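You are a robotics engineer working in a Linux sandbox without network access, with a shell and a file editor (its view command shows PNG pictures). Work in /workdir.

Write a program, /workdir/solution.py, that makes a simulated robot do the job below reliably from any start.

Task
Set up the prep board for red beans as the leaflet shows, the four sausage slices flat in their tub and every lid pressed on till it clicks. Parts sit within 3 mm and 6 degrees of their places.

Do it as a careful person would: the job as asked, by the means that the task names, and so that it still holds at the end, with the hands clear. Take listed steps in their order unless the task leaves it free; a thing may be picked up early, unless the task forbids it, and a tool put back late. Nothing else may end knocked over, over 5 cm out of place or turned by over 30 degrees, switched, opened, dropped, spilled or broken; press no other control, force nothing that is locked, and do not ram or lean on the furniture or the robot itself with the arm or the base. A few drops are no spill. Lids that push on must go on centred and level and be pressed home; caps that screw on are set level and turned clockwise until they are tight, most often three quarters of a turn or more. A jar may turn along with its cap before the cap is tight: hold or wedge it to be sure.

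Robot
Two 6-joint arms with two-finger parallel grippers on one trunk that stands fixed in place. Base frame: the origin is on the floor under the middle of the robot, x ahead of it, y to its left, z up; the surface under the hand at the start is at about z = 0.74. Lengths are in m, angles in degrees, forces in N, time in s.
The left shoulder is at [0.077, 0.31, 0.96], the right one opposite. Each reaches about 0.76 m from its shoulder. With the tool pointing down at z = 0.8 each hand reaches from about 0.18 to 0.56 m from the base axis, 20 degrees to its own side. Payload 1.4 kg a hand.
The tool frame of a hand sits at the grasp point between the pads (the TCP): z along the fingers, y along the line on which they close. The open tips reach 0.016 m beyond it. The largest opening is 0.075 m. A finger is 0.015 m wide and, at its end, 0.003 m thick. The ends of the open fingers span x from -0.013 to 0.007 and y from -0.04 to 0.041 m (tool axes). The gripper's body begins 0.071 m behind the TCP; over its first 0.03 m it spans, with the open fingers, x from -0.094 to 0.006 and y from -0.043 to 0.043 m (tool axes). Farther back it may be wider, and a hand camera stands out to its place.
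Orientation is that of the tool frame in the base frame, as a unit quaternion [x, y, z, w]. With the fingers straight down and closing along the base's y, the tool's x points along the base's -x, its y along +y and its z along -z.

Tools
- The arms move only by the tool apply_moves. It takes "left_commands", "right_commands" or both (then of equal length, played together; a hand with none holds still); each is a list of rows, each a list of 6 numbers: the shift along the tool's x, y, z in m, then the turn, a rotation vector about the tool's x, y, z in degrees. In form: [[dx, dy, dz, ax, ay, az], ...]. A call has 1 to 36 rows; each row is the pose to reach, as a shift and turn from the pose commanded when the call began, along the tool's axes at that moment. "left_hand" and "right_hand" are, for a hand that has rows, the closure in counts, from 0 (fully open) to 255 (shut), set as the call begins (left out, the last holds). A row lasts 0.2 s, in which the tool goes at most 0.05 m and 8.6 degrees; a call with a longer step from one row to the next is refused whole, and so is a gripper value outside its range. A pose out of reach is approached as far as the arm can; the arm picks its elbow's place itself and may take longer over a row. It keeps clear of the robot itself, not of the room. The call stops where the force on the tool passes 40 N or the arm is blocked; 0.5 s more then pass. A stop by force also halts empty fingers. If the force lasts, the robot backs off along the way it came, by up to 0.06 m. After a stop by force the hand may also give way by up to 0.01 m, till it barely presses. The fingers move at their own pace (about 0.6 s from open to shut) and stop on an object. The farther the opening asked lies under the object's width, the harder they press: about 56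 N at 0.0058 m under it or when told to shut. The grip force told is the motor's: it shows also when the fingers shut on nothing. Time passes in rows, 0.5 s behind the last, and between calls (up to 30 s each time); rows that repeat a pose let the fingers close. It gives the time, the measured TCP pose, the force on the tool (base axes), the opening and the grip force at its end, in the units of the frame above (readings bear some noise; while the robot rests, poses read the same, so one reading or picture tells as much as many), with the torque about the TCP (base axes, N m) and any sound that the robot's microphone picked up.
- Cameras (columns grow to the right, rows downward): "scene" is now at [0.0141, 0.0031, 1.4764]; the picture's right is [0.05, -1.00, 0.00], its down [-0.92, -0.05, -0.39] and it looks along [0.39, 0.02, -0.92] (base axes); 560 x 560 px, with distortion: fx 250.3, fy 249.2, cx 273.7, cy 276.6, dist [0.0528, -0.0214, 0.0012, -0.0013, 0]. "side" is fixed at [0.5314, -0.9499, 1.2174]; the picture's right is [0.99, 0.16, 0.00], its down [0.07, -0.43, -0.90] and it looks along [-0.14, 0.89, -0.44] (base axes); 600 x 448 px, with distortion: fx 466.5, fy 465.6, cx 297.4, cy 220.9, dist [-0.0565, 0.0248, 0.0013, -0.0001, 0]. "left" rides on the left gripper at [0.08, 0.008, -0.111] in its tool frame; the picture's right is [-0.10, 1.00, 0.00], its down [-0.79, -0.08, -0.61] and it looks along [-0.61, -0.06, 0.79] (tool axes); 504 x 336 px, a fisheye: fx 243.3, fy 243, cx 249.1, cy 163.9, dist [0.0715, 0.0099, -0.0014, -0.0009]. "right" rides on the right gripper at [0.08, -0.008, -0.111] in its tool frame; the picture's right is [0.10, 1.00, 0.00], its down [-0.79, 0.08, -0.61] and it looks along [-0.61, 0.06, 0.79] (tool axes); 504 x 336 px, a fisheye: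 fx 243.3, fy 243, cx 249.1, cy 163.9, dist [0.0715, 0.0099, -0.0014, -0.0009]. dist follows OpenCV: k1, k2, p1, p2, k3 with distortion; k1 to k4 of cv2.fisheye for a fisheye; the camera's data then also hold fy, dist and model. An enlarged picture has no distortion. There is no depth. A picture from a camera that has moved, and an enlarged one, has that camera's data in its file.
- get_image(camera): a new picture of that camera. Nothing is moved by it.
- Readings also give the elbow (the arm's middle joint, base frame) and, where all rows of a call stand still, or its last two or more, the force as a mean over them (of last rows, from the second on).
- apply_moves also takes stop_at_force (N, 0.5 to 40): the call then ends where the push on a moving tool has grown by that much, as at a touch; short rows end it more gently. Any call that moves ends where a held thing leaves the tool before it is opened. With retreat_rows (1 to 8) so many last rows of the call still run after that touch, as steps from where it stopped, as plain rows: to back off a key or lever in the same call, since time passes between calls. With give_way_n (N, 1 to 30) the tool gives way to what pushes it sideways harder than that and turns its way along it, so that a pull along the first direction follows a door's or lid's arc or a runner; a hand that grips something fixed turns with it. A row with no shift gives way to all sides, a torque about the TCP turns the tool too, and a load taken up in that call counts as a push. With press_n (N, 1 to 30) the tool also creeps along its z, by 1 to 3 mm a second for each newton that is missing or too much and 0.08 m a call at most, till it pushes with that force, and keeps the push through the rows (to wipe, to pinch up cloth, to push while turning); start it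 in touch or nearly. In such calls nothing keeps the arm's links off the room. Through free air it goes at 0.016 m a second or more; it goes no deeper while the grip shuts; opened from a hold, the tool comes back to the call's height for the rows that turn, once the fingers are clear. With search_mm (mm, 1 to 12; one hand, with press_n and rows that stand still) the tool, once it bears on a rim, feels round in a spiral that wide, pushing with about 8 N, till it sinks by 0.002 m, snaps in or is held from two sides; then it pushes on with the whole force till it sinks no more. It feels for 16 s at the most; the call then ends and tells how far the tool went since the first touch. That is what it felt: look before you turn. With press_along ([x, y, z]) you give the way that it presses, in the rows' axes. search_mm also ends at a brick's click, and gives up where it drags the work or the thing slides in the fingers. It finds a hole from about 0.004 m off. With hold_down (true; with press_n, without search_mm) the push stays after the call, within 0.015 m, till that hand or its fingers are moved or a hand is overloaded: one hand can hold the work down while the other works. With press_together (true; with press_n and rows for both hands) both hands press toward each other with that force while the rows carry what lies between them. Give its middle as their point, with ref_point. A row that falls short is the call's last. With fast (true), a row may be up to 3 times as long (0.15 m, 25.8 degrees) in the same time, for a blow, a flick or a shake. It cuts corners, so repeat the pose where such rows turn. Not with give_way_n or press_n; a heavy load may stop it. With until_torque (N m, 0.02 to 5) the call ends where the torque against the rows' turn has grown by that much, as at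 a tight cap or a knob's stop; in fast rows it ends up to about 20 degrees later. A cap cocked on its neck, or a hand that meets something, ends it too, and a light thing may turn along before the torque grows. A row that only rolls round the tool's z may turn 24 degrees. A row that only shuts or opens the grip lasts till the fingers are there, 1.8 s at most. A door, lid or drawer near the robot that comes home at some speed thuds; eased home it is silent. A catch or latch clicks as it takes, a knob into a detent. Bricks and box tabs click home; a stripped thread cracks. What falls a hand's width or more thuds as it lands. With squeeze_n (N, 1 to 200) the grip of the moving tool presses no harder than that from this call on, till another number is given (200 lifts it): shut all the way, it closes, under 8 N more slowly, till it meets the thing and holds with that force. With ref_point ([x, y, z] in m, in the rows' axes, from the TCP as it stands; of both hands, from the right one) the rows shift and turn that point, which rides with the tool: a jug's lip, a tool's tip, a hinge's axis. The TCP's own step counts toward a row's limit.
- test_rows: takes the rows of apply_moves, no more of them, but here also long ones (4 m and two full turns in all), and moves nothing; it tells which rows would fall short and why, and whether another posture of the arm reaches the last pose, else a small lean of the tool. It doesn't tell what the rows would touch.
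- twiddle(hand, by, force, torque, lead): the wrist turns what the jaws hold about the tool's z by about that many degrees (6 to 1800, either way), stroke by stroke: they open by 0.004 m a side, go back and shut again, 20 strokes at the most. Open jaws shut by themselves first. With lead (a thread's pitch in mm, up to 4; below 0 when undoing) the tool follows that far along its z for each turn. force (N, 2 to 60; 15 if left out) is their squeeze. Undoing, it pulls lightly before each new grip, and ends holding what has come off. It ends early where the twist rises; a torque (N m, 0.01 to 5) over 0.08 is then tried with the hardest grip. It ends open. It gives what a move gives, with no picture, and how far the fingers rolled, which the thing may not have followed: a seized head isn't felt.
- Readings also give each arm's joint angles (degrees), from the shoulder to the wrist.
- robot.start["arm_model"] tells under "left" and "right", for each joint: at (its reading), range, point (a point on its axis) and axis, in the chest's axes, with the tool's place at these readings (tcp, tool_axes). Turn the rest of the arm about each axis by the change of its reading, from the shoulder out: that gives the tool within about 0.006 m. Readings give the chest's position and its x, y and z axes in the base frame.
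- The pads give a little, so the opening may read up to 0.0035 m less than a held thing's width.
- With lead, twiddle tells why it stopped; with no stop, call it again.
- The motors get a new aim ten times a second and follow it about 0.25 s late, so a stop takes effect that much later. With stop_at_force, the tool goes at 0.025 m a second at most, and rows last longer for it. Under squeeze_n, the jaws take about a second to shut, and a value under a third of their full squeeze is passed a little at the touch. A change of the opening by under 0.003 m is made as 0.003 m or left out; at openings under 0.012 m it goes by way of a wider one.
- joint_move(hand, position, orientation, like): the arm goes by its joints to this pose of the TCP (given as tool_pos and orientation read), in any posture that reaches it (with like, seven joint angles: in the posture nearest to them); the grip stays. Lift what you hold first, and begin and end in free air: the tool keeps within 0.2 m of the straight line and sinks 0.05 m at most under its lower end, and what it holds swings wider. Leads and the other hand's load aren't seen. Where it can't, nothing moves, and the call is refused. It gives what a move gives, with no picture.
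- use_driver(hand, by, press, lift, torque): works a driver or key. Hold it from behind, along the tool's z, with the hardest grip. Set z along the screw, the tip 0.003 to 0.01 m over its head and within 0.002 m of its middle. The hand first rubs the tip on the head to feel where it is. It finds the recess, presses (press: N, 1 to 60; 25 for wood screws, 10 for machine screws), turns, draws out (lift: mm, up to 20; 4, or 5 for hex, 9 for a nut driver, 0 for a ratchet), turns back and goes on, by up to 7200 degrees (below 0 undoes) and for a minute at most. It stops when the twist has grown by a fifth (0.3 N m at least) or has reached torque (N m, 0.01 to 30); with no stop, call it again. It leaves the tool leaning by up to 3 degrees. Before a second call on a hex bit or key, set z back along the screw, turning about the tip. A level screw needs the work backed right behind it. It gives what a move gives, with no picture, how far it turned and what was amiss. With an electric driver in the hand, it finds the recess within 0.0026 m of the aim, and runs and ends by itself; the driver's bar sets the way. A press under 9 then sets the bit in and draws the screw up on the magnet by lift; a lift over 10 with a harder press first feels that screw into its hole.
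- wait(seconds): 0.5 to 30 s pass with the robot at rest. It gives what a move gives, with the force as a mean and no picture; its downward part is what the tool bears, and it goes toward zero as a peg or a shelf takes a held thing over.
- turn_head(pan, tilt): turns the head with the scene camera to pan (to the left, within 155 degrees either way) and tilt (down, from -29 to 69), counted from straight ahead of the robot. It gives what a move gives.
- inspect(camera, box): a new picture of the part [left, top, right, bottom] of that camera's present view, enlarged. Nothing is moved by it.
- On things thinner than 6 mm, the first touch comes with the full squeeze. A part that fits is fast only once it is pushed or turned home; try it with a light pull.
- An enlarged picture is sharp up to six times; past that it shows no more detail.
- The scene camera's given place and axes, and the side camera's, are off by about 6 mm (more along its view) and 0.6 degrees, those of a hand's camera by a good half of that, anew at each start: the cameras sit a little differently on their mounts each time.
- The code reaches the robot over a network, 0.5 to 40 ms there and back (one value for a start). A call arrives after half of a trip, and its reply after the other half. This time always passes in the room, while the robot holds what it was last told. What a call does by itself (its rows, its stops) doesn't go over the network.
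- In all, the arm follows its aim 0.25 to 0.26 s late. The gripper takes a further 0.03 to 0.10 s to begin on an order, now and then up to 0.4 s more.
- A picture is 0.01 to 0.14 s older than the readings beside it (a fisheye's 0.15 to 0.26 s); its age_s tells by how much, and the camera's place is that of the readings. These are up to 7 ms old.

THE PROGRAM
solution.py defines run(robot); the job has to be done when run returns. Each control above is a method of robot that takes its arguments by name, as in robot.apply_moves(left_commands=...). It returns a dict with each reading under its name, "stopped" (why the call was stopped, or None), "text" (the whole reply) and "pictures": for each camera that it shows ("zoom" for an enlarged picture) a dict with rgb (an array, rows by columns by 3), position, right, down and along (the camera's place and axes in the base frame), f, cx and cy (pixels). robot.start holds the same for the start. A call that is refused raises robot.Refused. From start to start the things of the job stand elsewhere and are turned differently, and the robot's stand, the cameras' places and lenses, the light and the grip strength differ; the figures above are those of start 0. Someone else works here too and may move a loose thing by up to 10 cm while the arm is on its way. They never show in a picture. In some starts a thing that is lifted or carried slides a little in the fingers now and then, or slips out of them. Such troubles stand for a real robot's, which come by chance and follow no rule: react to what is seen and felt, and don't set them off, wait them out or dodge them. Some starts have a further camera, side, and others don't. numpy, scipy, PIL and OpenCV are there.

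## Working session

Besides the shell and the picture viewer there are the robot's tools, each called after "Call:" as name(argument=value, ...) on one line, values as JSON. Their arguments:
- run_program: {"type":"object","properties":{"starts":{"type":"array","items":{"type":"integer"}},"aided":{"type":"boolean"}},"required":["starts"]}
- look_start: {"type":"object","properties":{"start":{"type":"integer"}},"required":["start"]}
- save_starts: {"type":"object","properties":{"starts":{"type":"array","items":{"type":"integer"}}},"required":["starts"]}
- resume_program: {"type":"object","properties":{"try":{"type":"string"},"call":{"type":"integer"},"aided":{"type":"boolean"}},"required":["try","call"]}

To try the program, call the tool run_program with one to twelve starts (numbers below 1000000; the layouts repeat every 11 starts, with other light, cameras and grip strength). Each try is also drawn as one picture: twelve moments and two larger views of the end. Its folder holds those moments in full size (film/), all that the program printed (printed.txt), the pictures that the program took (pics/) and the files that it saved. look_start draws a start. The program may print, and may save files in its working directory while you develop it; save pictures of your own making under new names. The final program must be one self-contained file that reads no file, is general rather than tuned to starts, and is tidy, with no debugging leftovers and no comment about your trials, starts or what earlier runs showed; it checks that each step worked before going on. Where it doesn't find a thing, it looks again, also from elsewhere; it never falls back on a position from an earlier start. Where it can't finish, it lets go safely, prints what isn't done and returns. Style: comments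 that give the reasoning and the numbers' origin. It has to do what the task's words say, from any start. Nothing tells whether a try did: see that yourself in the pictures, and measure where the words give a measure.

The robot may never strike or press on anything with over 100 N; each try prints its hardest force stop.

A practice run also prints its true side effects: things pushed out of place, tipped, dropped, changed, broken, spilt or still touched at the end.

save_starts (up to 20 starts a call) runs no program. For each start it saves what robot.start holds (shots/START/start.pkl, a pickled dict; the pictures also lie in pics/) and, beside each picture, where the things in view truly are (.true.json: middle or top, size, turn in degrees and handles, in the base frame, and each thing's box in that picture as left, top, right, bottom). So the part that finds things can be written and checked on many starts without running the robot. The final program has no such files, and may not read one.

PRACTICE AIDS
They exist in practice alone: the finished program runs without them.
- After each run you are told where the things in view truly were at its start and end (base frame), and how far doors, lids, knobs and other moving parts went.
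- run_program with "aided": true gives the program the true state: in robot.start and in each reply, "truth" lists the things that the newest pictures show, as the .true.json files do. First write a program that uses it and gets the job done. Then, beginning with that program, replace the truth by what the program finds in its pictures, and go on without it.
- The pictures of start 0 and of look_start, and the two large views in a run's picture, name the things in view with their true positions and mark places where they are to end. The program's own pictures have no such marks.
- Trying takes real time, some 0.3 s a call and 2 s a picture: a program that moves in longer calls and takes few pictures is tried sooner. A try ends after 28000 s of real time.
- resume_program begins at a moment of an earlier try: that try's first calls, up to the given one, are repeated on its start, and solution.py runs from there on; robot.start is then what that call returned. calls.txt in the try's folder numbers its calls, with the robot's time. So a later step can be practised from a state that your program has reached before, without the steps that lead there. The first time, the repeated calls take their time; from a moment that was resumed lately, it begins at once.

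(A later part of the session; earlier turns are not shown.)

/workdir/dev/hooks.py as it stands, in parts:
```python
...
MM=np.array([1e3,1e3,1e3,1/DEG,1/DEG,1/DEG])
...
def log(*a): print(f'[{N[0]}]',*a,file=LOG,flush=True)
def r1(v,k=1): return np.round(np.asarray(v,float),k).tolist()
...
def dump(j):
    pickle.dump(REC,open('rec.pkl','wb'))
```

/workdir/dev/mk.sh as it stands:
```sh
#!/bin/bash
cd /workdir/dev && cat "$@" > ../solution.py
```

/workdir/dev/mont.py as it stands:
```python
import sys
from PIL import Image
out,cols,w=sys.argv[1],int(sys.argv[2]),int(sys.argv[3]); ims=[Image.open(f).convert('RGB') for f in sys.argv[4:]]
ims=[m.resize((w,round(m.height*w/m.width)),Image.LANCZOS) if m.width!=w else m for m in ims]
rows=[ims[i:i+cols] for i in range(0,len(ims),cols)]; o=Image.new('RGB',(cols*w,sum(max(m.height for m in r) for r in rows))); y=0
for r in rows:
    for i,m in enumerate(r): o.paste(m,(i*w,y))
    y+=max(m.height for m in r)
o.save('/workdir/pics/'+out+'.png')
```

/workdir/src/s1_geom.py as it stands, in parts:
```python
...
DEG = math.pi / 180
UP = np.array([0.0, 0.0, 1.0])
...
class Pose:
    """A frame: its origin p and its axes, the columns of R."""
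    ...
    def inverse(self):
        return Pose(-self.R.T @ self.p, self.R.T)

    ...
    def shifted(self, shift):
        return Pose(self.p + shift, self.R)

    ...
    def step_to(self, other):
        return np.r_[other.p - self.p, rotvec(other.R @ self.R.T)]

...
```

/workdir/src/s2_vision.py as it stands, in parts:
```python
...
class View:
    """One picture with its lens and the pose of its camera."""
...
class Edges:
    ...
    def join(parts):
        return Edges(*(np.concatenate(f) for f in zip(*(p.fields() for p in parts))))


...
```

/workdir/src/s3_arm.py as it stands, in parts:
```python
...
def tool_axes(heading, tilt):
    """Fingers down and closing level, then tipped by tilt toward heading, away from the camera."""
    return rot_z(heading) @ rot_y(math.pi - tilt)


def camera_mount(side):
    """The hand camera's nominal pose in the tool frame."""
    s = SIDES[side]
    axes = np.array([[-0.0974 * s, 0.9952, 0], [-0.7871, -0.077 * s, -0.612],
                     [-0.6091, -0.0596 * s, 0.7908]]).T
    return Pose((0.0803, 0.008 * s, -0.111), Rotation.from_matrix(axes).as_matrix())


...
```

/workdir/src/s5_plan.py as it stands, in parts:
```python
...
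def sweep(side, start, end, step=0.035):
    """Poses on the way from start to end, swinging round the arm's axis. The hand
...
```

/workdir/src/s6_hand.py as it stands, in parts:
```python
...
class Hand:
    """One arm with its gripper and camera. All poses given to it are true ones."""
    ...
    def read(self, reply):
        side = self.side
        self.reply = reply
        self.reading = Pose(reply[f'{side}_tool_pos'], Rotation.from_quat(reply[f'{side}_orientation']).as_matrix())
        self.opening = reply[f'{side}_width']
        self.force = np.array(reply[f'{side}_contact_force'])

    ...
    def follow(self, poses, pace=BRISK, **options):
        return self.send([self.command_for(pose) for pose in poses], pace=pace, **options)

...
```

```bash
cd /workdir/runs/010_start7; cut -c1-210 log.txt | sed -n 22,165p
```

```text
[27]   view (0.85, 914) corr [-0.5, 3.7, 1.9, 0.2, -0.4, -0.0] {'white tub': 0.49}
[27] TAKE yellow tub left tilt 42 bite 2 rel -10 at [0.6845 0.2329 0.74  ] r=0.628 cost 1.0
[28]   l send n=6 t=41.7 {'pace': 0.035, 'rest': 2} op=0.072 z=0.8509 err=[1.6, 0.2, 2.4, -0.2, -0.8, -0.3] F=[-3.5, -0.4, -0.5] w=0.0722 g=0.0 
[29]   view (0.83, 146) corr [-1.8, 0.7, 0.9, 0.0, -0.1, 0.1] {'yellow tub': 0.8}
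[30]   l send n=1 t=43.3 {'pace': 0.01} op=None z=0.8307 err=[-0.8, -0.5, 2.1, -0.2, -0.2, -0.3] F=[-0.2, 0.1, -0.1] w=0.0722 g=0.0 
[31]   l send n=1 t=44.2 {'pace': 0.01} op=None z=0.8276 err=[-0.5, -0.3, 0.7, -0.2, -0.2, -0.3] F=[-3.2, 1.1, 0.0] w=0.0722 g=0.0 
[32]   l send n=1 t=45.2 {'pace': 0.01} op=None z=0.8285 err=[0.0, -0.4, 0.8, -0.1, -0.3, -0.2] F=[-3.0, 0.2, -0.4] w=0.0722 g=0.1 
[33]   view (0.81, 108) corr [0.2, -0.3, -2.6, -0.2, -0.2, -0.0] {'yellow tub': 0.79}
[34]   l send n=1 t=46.4 {'pace': 0.01} op=None z=0.8276 err=[0.9, -1.0, -0.2, -0.1, -0.2, -0.3] F=[-1.8, 0.6, -0.2] w=0.0722 g=0.1 
[35]   l send n=1 t=47.3 {'pace': 0.01} op=None z=0.8266 err=[-0.6, -1.2, -1.9, -0.0, 0.2, -0.3] F=[-0.1, 0.4, -0.3] w=0.0722 g=0.0 
[36]   l send n=1 t=48.2 {'pace': 0.01} op=None z=0.8324 err=[1.3, -1.4, 2.3, -0.1, -0.4, -0.3] F=[-3.4, 0.0, 0.3] w=0.0722 g=0.1 
[37]   l send n=1 t=50.6 {'pace': 0.005, 'stop_at_force': 8} op=None z=0.7975 err=[-0.7, -1.2, 2.5, -0.1, 0.1, -0.4] F=[-0.2, 0.1, 0.7] w=0.0722 g=0.1 
[38]   l send n=0 t=53.9 {'rest': 7, 'squeeze_n': 15} op=0 z=0.7947 err=[-0.3, 0.2, -0.3, -0.1, 0.1, -0.1] F=[0.8, 0.2, -0.2] w=0.0529 g=15.9 
[38] SEAT left tilt 42 bite 2 rel 0 at [0.547  0.0176 0.748 ] r=0.563 cost 2.1
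[39]   l send n=5 t=55.7 {'pace': 0.035, 'rest': 0} op=None z=0.8816 err=[-1.1, -1.9, -3.6, 0.0, 0.4, -0.0] F=[-0.4, 0.1, -1.4] w=0.0529 g=15.9 
[40]   l send n=8 t=58.2 {'pace': 0.035, 'rest': 2} op=None z=0.8811 err=[-1.6, 1.4, -5.7, 0.3, 0.9, -0.6] F=[1.7, -1.3, 0.0] w=0.0529 g=15.7 
[41]   view (0.86, 513) corr [-0.6, 0.7, -1.1, 0.5, 0.5, -0.4] {}
[41]   held yellow tub 0.97 change [-2.5, -0.0, -0.0, -0.2, 0.7, 0.2] lean 2.3 foot [0.5423 0.0191 0.8252]
[42]   l send n=1 t=60.6 {'pace': 0.01} op=None z=0.8204 err=[-2.5, 1.4, -0.6, 0.5, 0.5, -0.5] F=[0.3, 0.5, 0.1] w=0.0529 g=15.5 
[43]   l send n=1 t=61.6 {'pace': 0.01} op=None z=0.8200 err=[-2.1, 0.1, -1.4, 0.3, 0.2, -0.4] F=[-1.1, 0.9, -1.3] w=0.0529 g=16.1 
[44]   l send n=1 t=62.5 {'pace': 0.01} op=None z=0.8202 err=[-1.7, -0.0, -2.0, 0.3, 0.2, -0.4] F=[0.0, 0.3, -0.6] w=0.0529 g=15.5 
[45]   view (0.82, 229) corr [1.0, -1.2, -0.5, -0.1, 0.0, -0.0] {}
[45]   held yellow tub 0.87 change [-0.2, 0.2, -0.5, -0.2, -0.3, 0.2] lean 0.2 foot [0.5462 0.0169 0.7672]
[46]   l send n=1 t=63.7 {'pace': 0.01} op=None z=0.8186 err=[-1.7, 0.4, -3.7, 0.4, 0.3, -0.2] F=[-0.2, -0.1, -1.4] w=0.0529 g=16.1 
[47]   l send n=1 t=64.7 {'pace': 0.01} op=None z=0.8199 err=[-1.9, 0.0, -3.9, 0.4, 0.2, -0.2] F=[0.8, -0.4, -0.7] w=0.0529 g=15.6 
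[48]   l send n=1 t=65.6 {'pace': 0.01} op=None z=0.8206 err=[-1.9, -0.4, -3.7, 0.4, 0.3, -0.2] F=[-0.9, -0.2, -1.4] w=0.0529 g=15.8 
[49]   view (0.8, 225) corr [0.2, -0.1, -0.1, 0.0, 0.0, 0.0] {}
[49]   held yellow tub 0.87 change [-0.1, 0.0, 0.0, -0.0, -0.1, 0.0] lean 0.5 foot [0.5451 0.0176 0.7673]
[50]   l send n=1 t=66.8 {'pace': 0.01} op=None z=0.8200 err=[-2.4, -0.1, -4.2, 0.6, 0.4, -0.2] F=[1.3, -1.2, -1.1] w=0.0529 g=15.2 
[51]   l send n=1 t=67.7 {'pace': 0.01} op=None z=0.8202 err=[-2.8, 0.2, -4.3, 0.6, 0.4, -0.2] F=[0.9, -0.9, -0.9] w=0.0529 g=15.8 
[52]   l send n=1 t=68.7 {'pace': 0.01} op=None z=0.8216 err=[-1.9, 0.3, -3.2, 0.4, 0.3, -0.2] F=[-0.6, -0.4, -0.7] w=0.0529 g=15.8 
[53]   view (0.81, 234) corr [-0.0, -0.2, 0.1, -0.0, 0.0, -0.0] {}
[53]   held yellow tub 0.88 change [0.0, -0.0, -0.0, 0.0, -0.0, -0.0] lean 0.5 foot [0.5454 0.0182 0.7686]
[54]   l send n=1 t=69.8 {'pace': 0.01} op=None z=0.8212 err=[-2.3, 0.0, -2.7, 0.5, 0.3, -0.2] F=[0.9, -0.9, -1.2] w=0.0529 g=15.5 
[55]   l send n=1 t=70.8 {'pace': 0.01} op=None z=0.8207 err=[-2.1, 0.8, -2.6, 0.5, 0.4, -0.1] F=[2.0, -0.6, -1.1] w=0.0529 g=15.8 
[56]   l send n=1 t=71.7 {'pace': 0.01} op=None z=0.8204 err=[-2.3, 0.8, -2.7, 0.5, 0.4, -0.1] F=[-1.3, -0.4, -0.7] w=0.0529 g=15.4 
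[57]   view (0.8, 228) corr [0.2, 0.1, 0.2, -0.0, -0.0, 0.0] {}
[57]   held yellow tub 0.87 change [-0.0, 0.0, 0.1, -0.0, -0.0, 0.0] lean 0.6 foot [0.5448 0.0185 0.7678]
[58]   l send n=1 t=73.0 {'pace': 0.01} op=None z=0.8208 err=[-2.0, 1.0, -2.4, 0.5, 0.4, -0.1] F=[0.1, 0.1, -1.5] w=0.0529 g=15.4 
[59]   l send n=1 t=73.9 {'pace': 0.01} op=None z=0.8205 err=[-2.1, 0.6, -2.4, 0.6, 0.4, -0.2] F=[-0.3, 0.5, -0.2] w=0.0529 g=15.8 
[60]   l send n=1 t=76.0 {'pace': 0.003, 'stop_at_force': 8} op=None z=0.8036 err=[0.7, -1.5, 1.7, 0.0, -0.4, -0.2] F=[1.0, -0.5, 0.4] w=0.0529 g=15.6 
[61]   l send n=0 t=77.7 {'rest': 4} op=0.063 z=0.8031 err=[0.9, -0.6, 1.2, -0.1, -0.2, -0.2] F=[-0.7, 1.2, 1.0] w=0.0629 g=0.1 
[61] TAKE green tub left tilt 0 bite 0 rel 0 at [0.3845 0.3324 0.74  ] r=0.326 cost 0.1
[62]   l send n=5 t=80.8 {'pace': 0.035, 'rest': 0} op=None z=0.8494 err=[0.8, -0.6, -2.1, 0.0, -0.0, -0.1] F=[0.7, -0.1, -1.0] w=0.0629 g=0.1 
[63]   l send n=12 t=84.4 {'pace': 0.035, 'rest': 2} op=0.072 z=0.8465 err=[3.0, -0.5, -1.5, -0.1, -0.1, -0.2] F=[1.0, -0.4, -0.1] w=0.0718 g=0.0 
[64]   view (0.81, 521) corr [-0.2, -0.6, 3.4, -0.4, 0.1, 0.1] {'green tub': 0.72}
[65]   l send n=1 t=86.0 {'pace': 0.01} op=None z=0.8278 err=[0.8, -1.5, -0.2, -0.3, 0.0, -0.3] F=[0.0, -0.9, 1.4] w=0.0718 g=0.2 
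[66]   l send n=1 t=87.0 {'pace': 0.01} op=None z=0.8272 err=[0.0, -1.5, -1.0, -0.3, 0.2, -0.2] F=[0.8, -0.9, 0.8] w=0.0718 g=0.0 
[67]   l send n=1 t=87.9 {'pace': 0.01} op=None z=0.8274 err=[-0.3, -1.3, -1.4, -0.3, 0.2, -0.1] F=[-0.4, -1.3, -0.4] w=0.0718 g=0.1 
[68]   view (0.74, 140) corr [-0.5, -1.1, -0.5, -0.0, -0.1, -0.0] {'green tub': 0.72}
[69]   l send n=1 t=89.1 {'pace': 0.01} op=None z=0.8284 err=[0.8, -1.0, -0.8, -0.1, -0.2, 0.0] F=[0.3, -0.7, 0.0] w=0.0718 g=0.1 
[70]   l send n=1 t=90.1 {'pace': 0.01} op=None z=0.8284 err=[0.5, -1.0, -0.5, -0.1, 0.1, 0.0] F=[1.7, -0.3, -0.6] w=0.0718 g=0.0 
[71]   l send n=1 t=92.2 {'pace': 0.005, 'stop_at_force': 8} op=None z=0.7988 err=[-0.0, -0.8, 1.9, -0.1, -0.0, 0.0] F=[0.0, 0.1, -0.4] w=0.0718 g=0.1 
[72]   l send n=0 t=95.4 {'rest': 7, 'squeeze_n': 15} op=0 z=0.7983 err=[-0.3, -0.1, 1.4, 0.0, -0.0, 0.1] F=[0.3, -0.4, 2.6] w=0.0533 g=12.0 
[72] SEAT left tilt 0 bite 0 rel -110 at [0.4677 0.0072 0.748 ] r=0.502 cost 0.8
[73]   l send n=5 t=97.1 {'pace': 0.035, 'rest': 0} op=None z=0.8878 err=[-2.2, 0.1, -3.4, 0.0, -0.0, 0.2] F=[0.5, 0.3, -1.4] w=0.0533 g=11.5 
[74]   l send n=24 t=102.8 {'pace': 0.035, 'rest': 2} op=None z=0.8895 err=[0.5, -2.2, -0.7, -0.3, -0.3, 0.3] F=[-2.4, 1.2, -0.5] w=0.0533 g=11.6 
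[75]   view (0.87, 715) corr [0.2, -3.3, -1.6, 0.0, -0.1, -0.1] {}
[75]   held green tub 0.65 change [-1.5, -0.0, 0.8, -0.2, 0.9, 0.0] lean 1.1 foot [0.4658 0.0001 0.8285]
[76]   l send n=1 t=105.3 {'pace': 0.01} op=None z=0.8260 err=[-0.4, 1.9, -1.1, 0.3, 0.1, 0.2] F=[1.1, -1.4, -0.6] w=0.0533 g=11.4 
[77]   l send n=1 t=106.2 {'pace': 0.01} op=None z=0.8277 err=[0.7, 0.9, -0.2, 0.1, -0.3, 0.2] F=[-1.9, 1.2, -0.3] w=0.0533 g=11.8 
[78]   l send n=1 t=107.2 {'pace': 0.01} op=None z=0.8257 err=[-0.3, 1.7, -1.6, 0.3, -0.0, 0.1] F=[0.9, -1.6, -0.3] w=0.0533 g=12.1 
[79]   view (0.85, 232) corr [-0.1, 0.5, -0.4, -0.1, -0.1, -0.0] {'yellow tub': 0.48}
[79]   held green tub 0.48 change [4.5, 1.3, -4.1, -0.6, 2.1, 0.0] lean 2.2 foot [0.4697 0.0097 0.7702]
[80]   l send n=1 t=108.4 {'pace': 0.01} op=None z=0.8246 err=[0.1, 1.3, 0.2, 0.4, -0.2, 0.4] F=[-3.9, 3.0, -1.0] w=0.0533 g=11.6 
[81]   l send n=1 t=109.3 {'pace': 0.01} op=None z=0.8239 err=[-0.2, 1.2, 0.7, 0.3, -0.1, 0.3] F=[0.1, -0.2, 0.0] w=0.0533 g=11.0 
[82]   l send n=1 t=110.3 {'pace': 0.01} op=None z=0.8224 err=[-0.0, 0.3, -0.1, 0.3, -0.1, 0.3] F=[-1.3, 2.1, -0.9] w=0.0533 g=11.2 
[83]   view (0.8, 212) corr [-0.0, -0.2, 0.6, -0.1, -0.0, -0.0] {'yellow tub': 0.48}
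[83]   held green tub 0.56 change [6.0, 0.4, -3.9, -0.1, 3.2, 0.0] lean 3.5 foot [0.4719 0.0086 0.7713]
[84]   l send n=1 t=111.5 {'pace': 0.01} op=None z=0.8204 err=[-0.2, 0.3, 0.7, 0.3, -0.4, 0.2] F=[-2.3, 2.2, -1.1] w=0.0533 g=11.8 
[85]   l send n=1 t=112.5 {'pace': 0.01} op=None z=0.8204 err=[-0.4, 0.2, 1.2, 0.4, -0.5, 0.2] F=[-2.6, 0.9, -0.6] w=0.0533 g=11.6 
[86]   l send n=1 t=113.4 {'pace': 0.01} op=None z=0.8192 err=[0.2, -0.4, 0.5, 0.4, -0.5, 0.3] F=[-2.6, 2.1, -0.5] w=0.0533 g=11.3 
[87]   view (0.82, 199) corr [-0.1, -0.4, 0.4, -0.0, -0.1, -0.0] {'yellow tub': 0.47}
[87]   held green tub 0.56 change [5.3, 0.3, -3.9, 0.3, 2.6, -0.0] lean 3.3 foot [0.4725 0.0086 0.7708]
[88]   l send n=1 t=114.7 {'pace': 0.01} op=None z=0.8174 err=[1.6, 0.7, 1.1, 0.2, -0.3, 0.1] F=[-2.4, 1.8, -0.8] w=0.0533 g=12.2 
[89]   l send n=1 t=115.6 {'pace': 0.01} op=None z=0.8171 err=[1.6, 0.2, 1.1, 0.2, -0.3, -0.0] F=[-0.3, 0.5, 0.4] w=0.0533 g=11.4 
[90]   l send n=1 t=116.5 {'pace': 0.01} op=None z=0.8172 err=[1.7, -0.1, 1.4, 0.2, -0.3, -0.0] F=[3.0, -2.1, 2.1] w=0.0533 g=11.6 
[91]   view (0.84, 210) corr [0.8, 1.2, 0.0, 0.1, -0.0, 0.1] {'yellow tub': 0.49}
[91]   held green tub 0.44 change [3.9, 1.1, -3.9, -0.0, 1.5, 0.0] lean 1.8 foot [0.472  0.0091 0.7712]
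[92]   l send n=1 t=117.9 {'pace': 0.01} op=None z=0.8167 err=[5.1, 1.9, 4.2, 0.6, -1.7, -0.1] F=[1.6, -1.2, 5.5] w=0.0533 g=11.7 
[93]   l send n=1 t=118.9 {'pace': 0.01} op=None z=0.8152 err=[5.9, 0.8, 4.9, 0.2, -1.7, -0.2] F=[2.6, -1.8, 6.7] w=0.0529 g=11.0 
[94]   l send n=1 t=119.8 {'pace': 0.01} op=None z=0.8150 err=[6.8, 0.6, 5.8, 0.3, -1.9, -0.2] F=[2.6, -1.9, 9.5] w=0.0529 g=10.9 
[95]   l send n=1 t=121.8 {'pace': 0.003, 'stop_at_force': 8} op=None z=0.8068 err=[8.2, 0.6, 19.5, 0.1, -2.4, -0.1] F=[-1.2, 0.8, -0.2] w=0.0533 g=11.8 stopped in row 7 (left hand): the force on the tool chang
[96]   l send n=0 t=123.4 {'rest': 4} op=0.063 z=0.8070 err=[0.9, 0.0, 0.2, 0.1, 0.1, 0.1] F=[-2.6, 1.2, 0.7] w=0.0633 g=0.1 
[96] TAKE white tub right tilt 24 bite 1 rel 0 at [ 0.5471 -0.1485  0.74  ] r=0.510 cost 0.3
[97]   l send n=5 t=126.6 {'pace': 0.035, 'rest': 0} op=None z=0.8408 err=[0.6, -0.4, -3.1, 0.1, 0.3, -0.3] F=[0.4, -0.2, -0.5] w=0.0633 g=0.0 
[98]   l send n=27 t=133.0 {'pace': 0.035, 'rest': 2} op=None z=1.3080 err=[0.9, 0.5, -2.0, 0.1, 0.7, -0.3] F=[0.5, 0.5, 0.5] w=0.0633 g=0.0 
[99]   r send n=15 t=136.9 {'pace': 0.035, 'rest': 2} op=0.072 z=0.8502 err=[1.9, -0.4, 0.6, 0.1, -0.5, 0.1] F=[-2.3, -0.2, 0.0] w=0.0722 g=0.1 
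[100]   view (0.72, 581) corr [-2.3, -2.2, -1.7, 0.2, -0.1, -0.1] {'yellow tub': 0.4, 'green tub': 0.08, 'white tub': 0.93, 'brown jar': 0.48}
[101]   r send n=1 t=138.3 {'pace': 0.01} op=None z=0.8316 err=[0.0, -0.6, 2.2, -0.1, 0.1, 0.5] F=[-2.0, 0.2, 0.3] w=0.0722 g=0.1 
[102]   r send n=1 t=139.3 {'pace': 0.01} op=None z=0.8316 err=[0.5, -0.8, 3.8, 0.0, 0.1, 0.5] F=[-1.9, -0.2, 0.5] w=0.0722 g=0.0 
[103]   r send n=1 t=140.2 {'pace': 0.01} op=None z=0.8278 err=[0.1, -0.7, 1.8, -0.0, 0.3, 0.5] F=[-1.9, -0.9, -0.4] w=0.0722 g=0.0 
[104]   view (0.83, 194) corr [0.2, -0.6, 0.5, -0.0, 0.2, 0.1] {'white tub': 0.87}
[105]   r send n=1 t=141.4 {'pace': 0.01} op=None z=0.8280 err=[0.1, -1.3, 0.6, -0.1, 0.2, 0.4] F=[-0.8, 0.2, -0.1] w=0.0722 g=0.1 
[106]   r send n=1 t=142.3 {'pace': 0.01} op=None z=0.8285 err=[0.1, -1.5, -0.1, -0.1, 0.2, 0.4] F=[1.0, 0.0, 0.3] w=0.0722 g=0.0 
[107]   r send n=1 t=143.3 {'pace': 0.01} op=None z=0.8285 err=[0.2, -1.7, -0.9, -0.1, 0.2, 0.4] F=[0.2, 1.0, 0.1] w=0.0722 g=0.1 
[108]   r send n=1 t=145.4 {'pace': 0.005, 'stop_at_force': 8} op=None z=0.8008 err=[0.8, -1.4, 2.6, 0.1, 0.0, 0.4] F=[1.6, 1.8, 0.1] w=0.0722 g=0.0 
[109]   r send n=0 t=148.7 {'rest': 7, 'squeeze_n': 15} op=0 z=0.7984 err=[0.6, -1.6, 0.2, -0.1, -0.0, 0.3] F=[1.8, 0.6, -0.3] w=0.0529 g=15.5 
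[109] SEAT right tilt 24 bite 1 rel -10 at [ 0.3883 -0.0049  0.748 ] r=0.441 cost 0.9
[110]   r send n=5 t=150.5 {'pace': 0.035, 'rest': 0} op=None z=0.8877 err=[-0.9, -1.2, -3.4, -0.0, 0.1, 0.1] F=[-1.1, -1.0, -1.7] w=0.0529 g=15.9 
[111]   r send n=7 t=152.8 {'pace': 0.035, 'rest': 2} op=None z=0.8876 err=[-0.9, -1.0, -2.7, -0.5, 0.5, 0.7] F=[1.4, 1.0, -1.0] w=0.0529 g=15.3 
[112]   view (0.83, 335) corr [-0.5, -1.5, -1.5, -0.1, -0.1, 0.3] {'green tub': 0.16}
[112]   held white tub 0.75 change [-0.1, -0.3, -2.2, -0.0, -0.6, 0.0] lean 0.3 foot [ 0.3851 -0.0072  0.8299]
[113]   r send n=1 t=155.2 {'pace': 0.01} op=None z=0.8255 err=[-1.1, -2.3, 1.2, -0.4, 0.3, 0.5] F=[-0.9, -0.6, -0.5] w=0.0529 g=15.8 
[114]   r send n=1 t=156.2 {'pace': 0.01} op=None z=0.8241 err=[-1.3, -2.9, 0.7, -0.4, 0.4, 0.5] F=[-1.1, -1.5, 0.0] w=0.0529 g=14.9 
[115]   r send n=1 t=157.1 {'pace': 0.01} op=None z=0.8241 err=[-1.9, -3.1, 0.5, -0.4, 0.4, 0.5] F=[-0.9, -0.8, -0.4] w=0.0529 g=15.8 
[116]   view (0.74, 301) corr [0.6, -1.5, 0.4, -0.1, 0.0, -0.1] {}
[116]   held white tub 0.52 change [1.5, 0.4, -1.4, 0.1, 1.1, -0.0] lean 1.8 foot [ 0.3863 -0.0072  0.7683]
[117]   r send n=1 t=158.4 {'pace': 0.01} op=None z=0.8221 err=[-1.6, -3.0, -1.2, -0.5, 0.4, 0.3] F=[0.7, 0.6, -1.5] w=0.0529 g=15.3 
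[118]   r send n=1 t=159.3 {'pace': 0.01} op=None z=0.8223 err=[-1.8, -2.5, -2.3, -0.5, 0.4, 0.3] F=[1.2, 0.2, -2.0] w=0.0529 g=15.9 
[119]   r send n=1 t=160.3 {'pace': 0.01} op=None z=0.8232 err=[-0.8, -2.3, -2.6, -0.4, 0.4, 0.3] F=[0.2, 0.0, -1.6] w=0.0529 g=15.1 
[120]   view (0.76, 296) corr [0.5, -0.6, -0.5, -0.1, 0.1, 0.1] {}
[120]   held white tub 0.51 change [-1.0, -0.2, 1.1, 0.1, -0.3, -0.0] lean 0.5 foot [ 0.3907 -0.0047  0.7663]
[121]   r send n=1 t=161.5 {'pace': 0.01} op=None z=0.8252 err=[0.3, -1.3, -1.7, -0.2, -0.0, 0.4] F=[2.1, 0.7, -1.2] w=0.0529 g=15.4 
[122]   r send n=1 t=162.5 {'pace': 0.01} op=None z=0.8246 err=[-0.9, -2.7, -1.7, -0.4, 0.2, 0.4] F=[1.6, 1.0, -1.3] w=0.0529 g=15.7 
[123]   r send n=1 t=163.4 {'pace': 0.01} op=None z=0.8250 err=[-1.2, -2.6, -1.1, -0.4, 0.1, 0.4] F=[-1.0, -0.7, -1.6] w=0.0529 g=15.3 
[124]   view (0.75, 299) corr [0.5, -0.7, 0.2, -0.0, -0.0, 0.0] {}
[124]   held white tub 0.55 change [-0.2, -0.1, 0.4, 0.1, -0.0, -0.0] lean 0.5 foot [ 0.3896 -0.006   0.7685]
[125]   r send n=1 t=164.7 {'pace': 0.01} op=None z=0.8251 err=[-0.8, -2.9, -0.7, -0.4, -0.0, 0.4] F=[-0.3, -0.3, -1.0] w=0.0529 g=15.2 
[126]   r send n=1 t=165.6 {'pace': 0.01} op=None z=0.8250 err=[-1.3, -2.2, -0.5, -0.4, 0.0, 0.4] F=[-0.2, 0.1, -1.1] w=0.0529 g=15.0 
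[127]   r send n=1 t=166.5 {'pace': 0.01} op=None z=0.8250 err=[-1.7, -1.5, -0.2, -0.4, -0.0, 0.4] F=[0.2, -0.1, -0.3] w=0.0529 g=15.7 
[128]   view (0.76, 301) corr [0.3, -0.1, 0.2, 0.0, -0.0, 0.1] {}
[128]   held white tub 0.53 change [-0.2, -0.0, 0.2, 0.0, -0.1, -0.0] lean 0.4 foot [ 0.3895 -0.005   0.7688]
[129]   r send n=1 t=169.2 {'pace': 0.003, 'stop_at_force': 8} op=None z=0.8060 err=[-1.5, -2.5, 2.1, -0.3, -0.2, 0.4] F=[0.8, -0.1, 0.4] w=0.0529 g=15.8 
[130]   r send n=0 t=170.8 {'rest': 4} op=0.063 z=0.8049 err=[-0.4, -2.0, 1.0, -0.1, -0.2, 0.3] F=[-0.1, -0.8, 0.0] w=0.0629 g=0.0 
[130] TAKE red tub left tilt 29 bite 1 rel 10 at [0.6195 0.428  0.74  ] r=0.574 cost 0.5
[131]   r send n=5 t=173.8 {'pace': 0.035, 'rest': 0} op=None z=0.8482 err=[0.4, -0.2, -1.6, -0.1, 0.1, -0.2] F=[-0.8, 0.0, 0.2] w=0.0629 g=0.1 
[132]   r send n=17 t=178.1 {'pace': 0.035, 'rest': 2} op=None z=1.3117 err=[1.0, 0.3, 1.6, -0.0, -0.5, -0.2] F=[-0.6, 0.4, -1.4] w=0.0629 g=0.1 
[133]   l send n=15 t=183.1 {'pace': 0.035, 'rest': 2} op=0.072 z=0.8489 err=[2.3, 0.7, -0.5, 0.3, -0.2, -0.1] F=[-3.6, -1.2, 0.1] w=0.0722 g=0.0 
[134]   view (0.98, 108) corr [-0.9, 0.6, 0.1, -0.1, -0.3, 0.0] {'red tub': 0.98}
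[135]   l send n=1 t=184.6 {'pace': 0.01} op=None z=0.8283 err=[-1.4, 0.1, -1.1, -0.0, 0.4, -0.1] F=[0.7, 0.0, 1.4] w=0.0722 g=0.1 
[136]   l send n=1 t=185.6 {'pace': 0.01} op=None z=0.8300 err=[1.0, 0.2, -0.3, 0.0, -0.2, -0.2] F=[-3.8, -0.6, -0.1] w=0.0722 g=0.0 
[137]   l send n=1 t=186.5 {'pace': 0.01} op=None z=0.8237 err=[-2.0, -0.8, -6.1, -0.2, 0.7, -0.2] F=[3.2, 0.9, 0.3] w=0.0722 g=0.1 
[138]   view (0.9, 113) corr [-0.4, 1.6, -3.0, -0.2, -0.0, -0.0] {'red tub': 0.91}
[139]   l send n=1 t=187.7 {'pace': 0.01} op=None z=0.8319 err=[0.2, 0.9, -2.4, -0.1, -0.1, -0.4] F=[-1.3, 0.2, 0.5] w=0.0722 g=0.1 
[140]   l send n=1 t=188.7 {'pace': 0.01} op=None z=0.8275 err=[-2.3, 0.0, -4.9, -0.4, 0.7, -0.4] F=[4.6, 1.5, -0.4] w=0.0722 g=0.1 
[141]   l send n=1 t=189.6 {'pace': 0.01} op=None z=0.8327 err=[0.6, 0.7, -1.1, -0.1, -0.2, -0.4] F=[-4.1, 0.4, 0.0] w=0.0722 g=0.2 
[142]   view (0.93, 112) corr [-0.2, 0.5, 1.1, -0.1, -0.1, -0.0] {'red tub': 0.93}
[143]   l send n=1 t=190.8 {'pace': 0.01} op=None z=0.8249 err=[-2.3, -0.4, -6.3, -0.5, 0.7, -0.2] F=[2.8, -0.2, -0.6] w=0.0722 g=0.1 
[144]   l send n=1 t=191.7 {'pace': 0.01} op=None z=0.8347 err=[1.0, 0.1, 0.0, -0.4, -0.4, -0.1] F=[-2.6, -0.5, 0.3] w=0.0722 g=0.1 
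[145]   l send n=1 t=192.7 {'pace': 0.01} op=None z=0.8252 err=[-2.9, -1.0, -5.3, -0.6, 0.6, -0.2] F=[2.6, 1.7, -0.7] w=0.0722 g=0.1 
[146]   view (0.91, 116) corr [-0.3, 0.3, -1.2, -0.0, 0.0, -0.0] {'red tub': 0.9}
[147]   l send n=1 t=193.8 {'pace': 0.01} op=None z=0.8332 err=[0.5, -0.6, -0.6, -0.2, -0.4, -0.2] F=[-3.2, 0.0, 0.6] w=0.0722 g=0.1 
[148]   l send n=1 t=194.8 {'pace': 0.01} op=None z=0.8249 err=[-2.3, -0.9, -6.0, -0.5, 0.8, -0.2] F=[3.5, 1.0, 0.3] w=0.0722 g=0.0 
```

```bash
cd /workdir/dev; python3 mont.py a 3 600 ../runs/010_start7/v00{45,68,79,83,91}.jpg ../runs/010_start7/v0120.jpg; grep -m3 stopped ../runs/010_start7/log.txt | cut -c140-600
```

```text
0.0533 g=11.8 stopped in row 7 (left hand): the force on the tool changed by as much as was asked; the commanded pose now lies on the row's line, as far along as the tool got
```

View /workdir/pics/a.png

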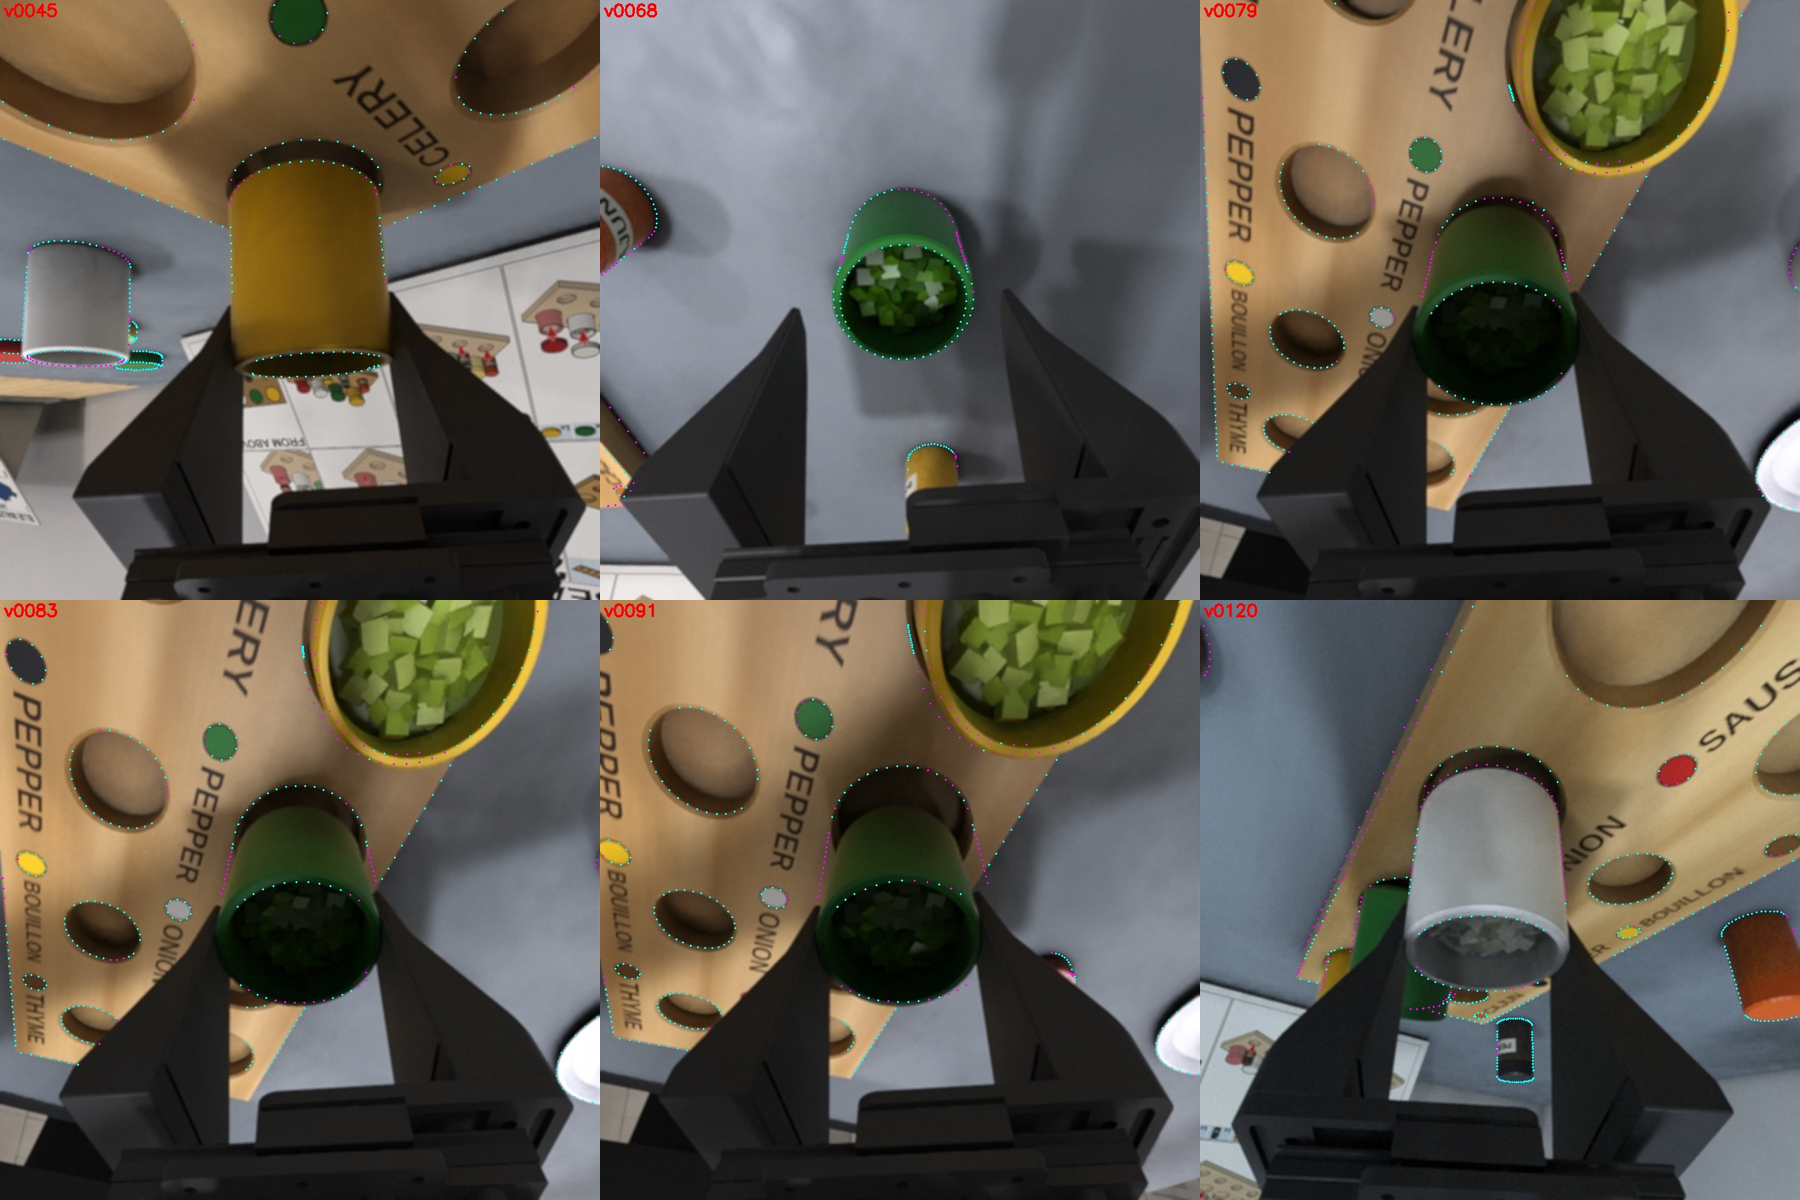

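```bash
cd /workdir/dev; cat > x4.py <<'E'
import time
def run(robot):
    h=Hand(robot,'left'); out=[]
    def rec(tag,n=14,dt=.12):
        L=[]
        for i in range(n):
            r=robot.get_image(camera='left'); h.read(r); v=View(r['pictures']['left']); T=v.stated@camera_mount('left').inverse()
            L.append((r['time'],h.command.step_to(h.reading)*MM,h.command.step_to(T)*MM,r['left_joint angles'],h.force)); time.sleep(dt)
        log(tag)
        for k in (0,1,2): log('   ','xyz'[k],' '.join(f'{l[1][k]:5.1f}' for l in L))
        log('    zc',' '.join(f'{l[2][2]:5.1f}' for l in L)); log('    t ',' '.join(f'{l[0]-L[0][0]:5.1f}' for l in L))
        out.append((tag,L))
    P=Pose((.62,.36,.88),tool_axes(5*DEG,29*DEG))
    h.follow(sweep('left',h.pose,P),rest=1); rec('arrive',20,.2)
    P=P.shifted(-UP*.02); h.follow([P],.02); rec('down20 fast')
    P=P.shifted(UP*.003); h.follow([P],.02); rec('up3')
    P=P.shifted(-UP*.003); h.follow([P],.02); rec('down3')
    P=P.shifted((0,.002,0)); h.follow([P],.02); rec('side2')
    P=P.shifted(-UP*.02); h.follow([P],.003); rec('down20 slow')
    log(robot.test_rows(left_commands=[[0,0,0,0,0,0]]).keys())
    pickle.dump(out,open('out.pkl','wb'))
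E
./mk.sh ../src/s*.py hooks.py x4.py
```

```text
(no output)
```

Call:
run_program(starts=[7])

```text
start 7: the program crashed; ended at 3 s after 2 calls; force stops 0; side effects: none; picture: runs/011_start7/film.png
truly, at the start (base frame, m): prep board middle [0.438, 0.044, 0.751], turned -172.0 degrees; celery tub middle [0.696, 0.233, 0.77], turned -139.0 degrees; pepper tub middle [0.4, 0.33, 0.77], turned 59.0 degrees; onion tub middle [0.563, -0.146, 0.77], turned 4.0 degrees; sausage tub middle [0.634, 0.423, 0.77], turned -8.0 degrees; cajun seasoning jar middle [0.382, 0.194, 0.768], turned 164.0 degrees; black pepper jar middle [0.615, 0.208, 0.768], turned 22.0 degrees; bouillon jar middle [0.565, 0.351, 0.768], turned 18.0 degrees; thyme jar middle [0.531, 0.21, 0.768], turned -24.0 degrees; thick sausage slice middle [0.523, -0.488, 0.746], turned 78.0 degrees; thick sausage slice middle [0.29, -0.276, 0.746], turned -121.0 degrees; thick sausage slice middle [0.442, -0.305, 0.75], turned -135.0 degrees; thick sausage slice middle [0.431, -0.125, 0.746], turned 170.0 degrees; tub lid middle [0.644, -0.267, 0.747], turned -14.0 degrees; tub lid middle [0.751, -0.373, 0.747], turned -35.0 degrees; tub lid middle [0.387, -0.481, 0.747], turned 43.0 degrees
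truly, at the end (base frame, m): prep board middle [0.438, 0.044, 0.751], turned -172.0 degrees; celery tub middle [0.696, 0.233, 0.77], turned -139.0 degrees; pepper tub middle [0.4, 0.33, 0.77], turned 59.0 degrees; onion tub middle [0.563, -0.146, 0.77], turned 4.0 degrees; sausage tub middle [0.634, 0.423, 0.77], turned -8.0 degrees; cajun seasoning jar middle [0.382, 0.194, 0.768], turned 164.0 degrees; black pepper jar middle [0.615, 0.208, 0.768], turned 22.0 degrees; bouillon jar middle [0.565, 0.351, 0.768], turned 18.0 degrees; thyme jar middle [0.531, 0.21, 0.768], turned -24.0 degrees; thick sausage slice middle [0.523, -0.488, 0.746], turned 78.0 degrees; thick sausage slice middle [0.29, -0.276, 0.746], turned -121.0 degrees; thick sausage slice middle [0.442, -0.305, 0.75], turned -135.0 degrees; thick sausage slice middle [0.431, -0.125, 0.746], turned 170.0 degrees; tub lid middle [0.644, -0.267, 0.747], turned -14.0 degrees; tub lid middle [0.751, -0.373, 0.747], turned -35.0 degrees; tub lid middle [0.387, -0.481, 0.747], turned 43.0 degrees
Traceback (most recent call last):
  File "solution.py", line 1732, in run
    h.follow(sweep('left',h.pose,P),rest=1); rec('arrive',20,.2)
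                                             ~~~^^^^^^^^^^^^^^^^
  File "solution.py", line 1725, in rec
    r=robot.get_image(camera='left'); h.read(r); v=View(r['pictures']['left']); T=v.stated@camera_mount('left').inverse()
                                      ~~~~~~^^^
  File "solution.py", line 1355, in read
    self.reading = Pose(reply[f'{side}_tool_pos'], Rotation.from_quat(reply[f'{side}_orientation']).as_matrix())
                        ~~~~~^^^^^^^^^^^^^^^^^^^^
KeyError: 'left_tool_pos'
```

```bash
cd /workdir/runs/011_start7; cut -c1-200 log.txt
```

```text
[0]   l send n=11 t=3.1 {'pace': 0.035, 'rest': 1} op=None z=0.8819 err=[-0.9, -1.8, 1.9, 0.1, 0.0, -0.5] F=[-3.9, 0.4, 0.0] w=0.0751 g=0.1 
```

```bash
cd /workdir/dev; cat > x4.py <<'E'
import time
def run(robot):
    h=Hand(robot,'left'); out=[]
    def rec(tag,n=12,dt=.12):
        L=[]
        for i in range(n):
            r=robot.get_image(camera='left'); v=View(r['pictures']['left']); T=v.stated@camera_mount('left').inverse()
            L.append((r.get('time',0),h.command.step_to(T)*MM)); time.sleep(dt)
        log(tag,list(r.keys()))
        for k in (0,1,2,4): log('   ','xyz b'[k],' '.join(f'{l[1][k]:5.1f}' for l in L))
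        for i in range(3):
            r=robot.wait(seconds=1); h.read(r); log('    wait',r['time'],r1(h.command.step_to(h.reading)*MM),r['left_joint angles'],h.force)
    P=Pose((.62,.36,.88),tool_axes(5*DEG,29*DEG))
    h.follow(sweep('left',h.pose,P),rest=1); rec('arrive',16,.12)
    P=P.shifted(-UP*.02); h.follow([P],.02); rec('down20 fast')
    P=P.shifted(UP*.003); h.follow([P],.02); rec('up3')
    P=P.shifted(-UP*.003); h.follow([P],.02); rec('down3')
    P=P.shifted((0,.002,0)); h.follow([P],.02); rec('side2')
    P=P.shifted(-UP*.02); h.follow([P],.003); rec('down20 slow')
    log(robot.test_rows(left_commands=[[0,0,0,0,0,0]]).keys())
E
./mk.sh ../src/s*.py hooks.py x4.py
```

```text
(no output)
```

Call:
run_program(starts=[7])

```text
start 7: the program ran to its end; ended at 48 s after 101 calls; force stops 0; side effects: none; picture: runs/012_start7/film.png
truly, at the start (base frame, m): prep board middle [0.438, 0.044, 0.751], turned -172.0 degrees; celery tub middle [0.696, 0.233, 0.77], turned -139.0 degrees; pepper tub middle [0.4, 0.33, 0.77], turned 59.0 degrees; onion tub middle [0.563, -0.146, 0.77], turned 4.0 degrees; sausage tub middle [0.634, 0.423, 0.77], turned -8.0 degrees; cajun seasoning jar middle [0.382, 0.194, 0.768], turned 164.0 degrees; black pepper jar middle [0.615, 0.208, 0.768], turned 22.0 degrees; bouillon jar middle [0.565, 0.351, 0.768], turned 18.0 degrees; thyme jar middle [0.531, 0.21, 0.768], turned -24.0 degrees; thick sausage slice middle [0.523, -0.488, 0.746], turned 78.0 degrees; thick sausage slice middle [0.29, -0.276, 0.746], turned -121.0 degrees; thick sausage slice middle [0.442, -0.305, 0.75], turned -135.0 degrees; thick sausage slice middle [0.431, -0.125, 0.746], turned 170.0 degrees; tub lid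 middle [0.644, -0.267, 0.747], turned -14.0 degrees; tub lid middle [0.751, -0.373, 0.747], turned -35.0 degrees; tub lid middle [0.387, -0.481, 0.747], turned 43.0 degrees
truly, at the end (base frame, m): prep board middle [0.438, 0.044, 0.751], turned -172.0 degrees; celery tub middle [0.696, 0.233, 0.77], turned -139.0 degrees; pepper tub middle [0.4, 0.33, 0.77], turned 59.0 degrees; onion tub middle [0.563, -0.146, 0.77], turned 4.0 degrees; sausage tub middle [0.634, 0.423, 0.77], turned -8.0 degrees; cajun seasoning jar middle [0.382, 0.194, 0.768], turned 164.0 degrees; black pepper jar middle [0.615, 0.208, 0.768], turned 22.0 degrees; bouillon jar middle [0.565, 0.351, 0.768], turned 18.0 degrees; thyme jar middle [0.531, 0.21, 0.768], turned -24.0 degrees; thick sausage slice middle [0.523, -0.488, 0.746], turned 78.0 degrees; thick sausage slice middle [0.29, -0.276, 0.746], turned -121.0 degrees; thick sausage slice middle [0.442, -0.305, 0.75], turned -135.0 degrees; thick sausage slice middle [0.431, -0.125, 0.746], turned 170.0 degrees; tub lid middle [0.644, -0.267, 0.747], turned -14.0 degrees; tub lid middle [0.751, -0.373, 0.747], turned -35.0 degrees; tub lid middle [0.387, -0.481, 0.747], turned 43.0 degrees
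```

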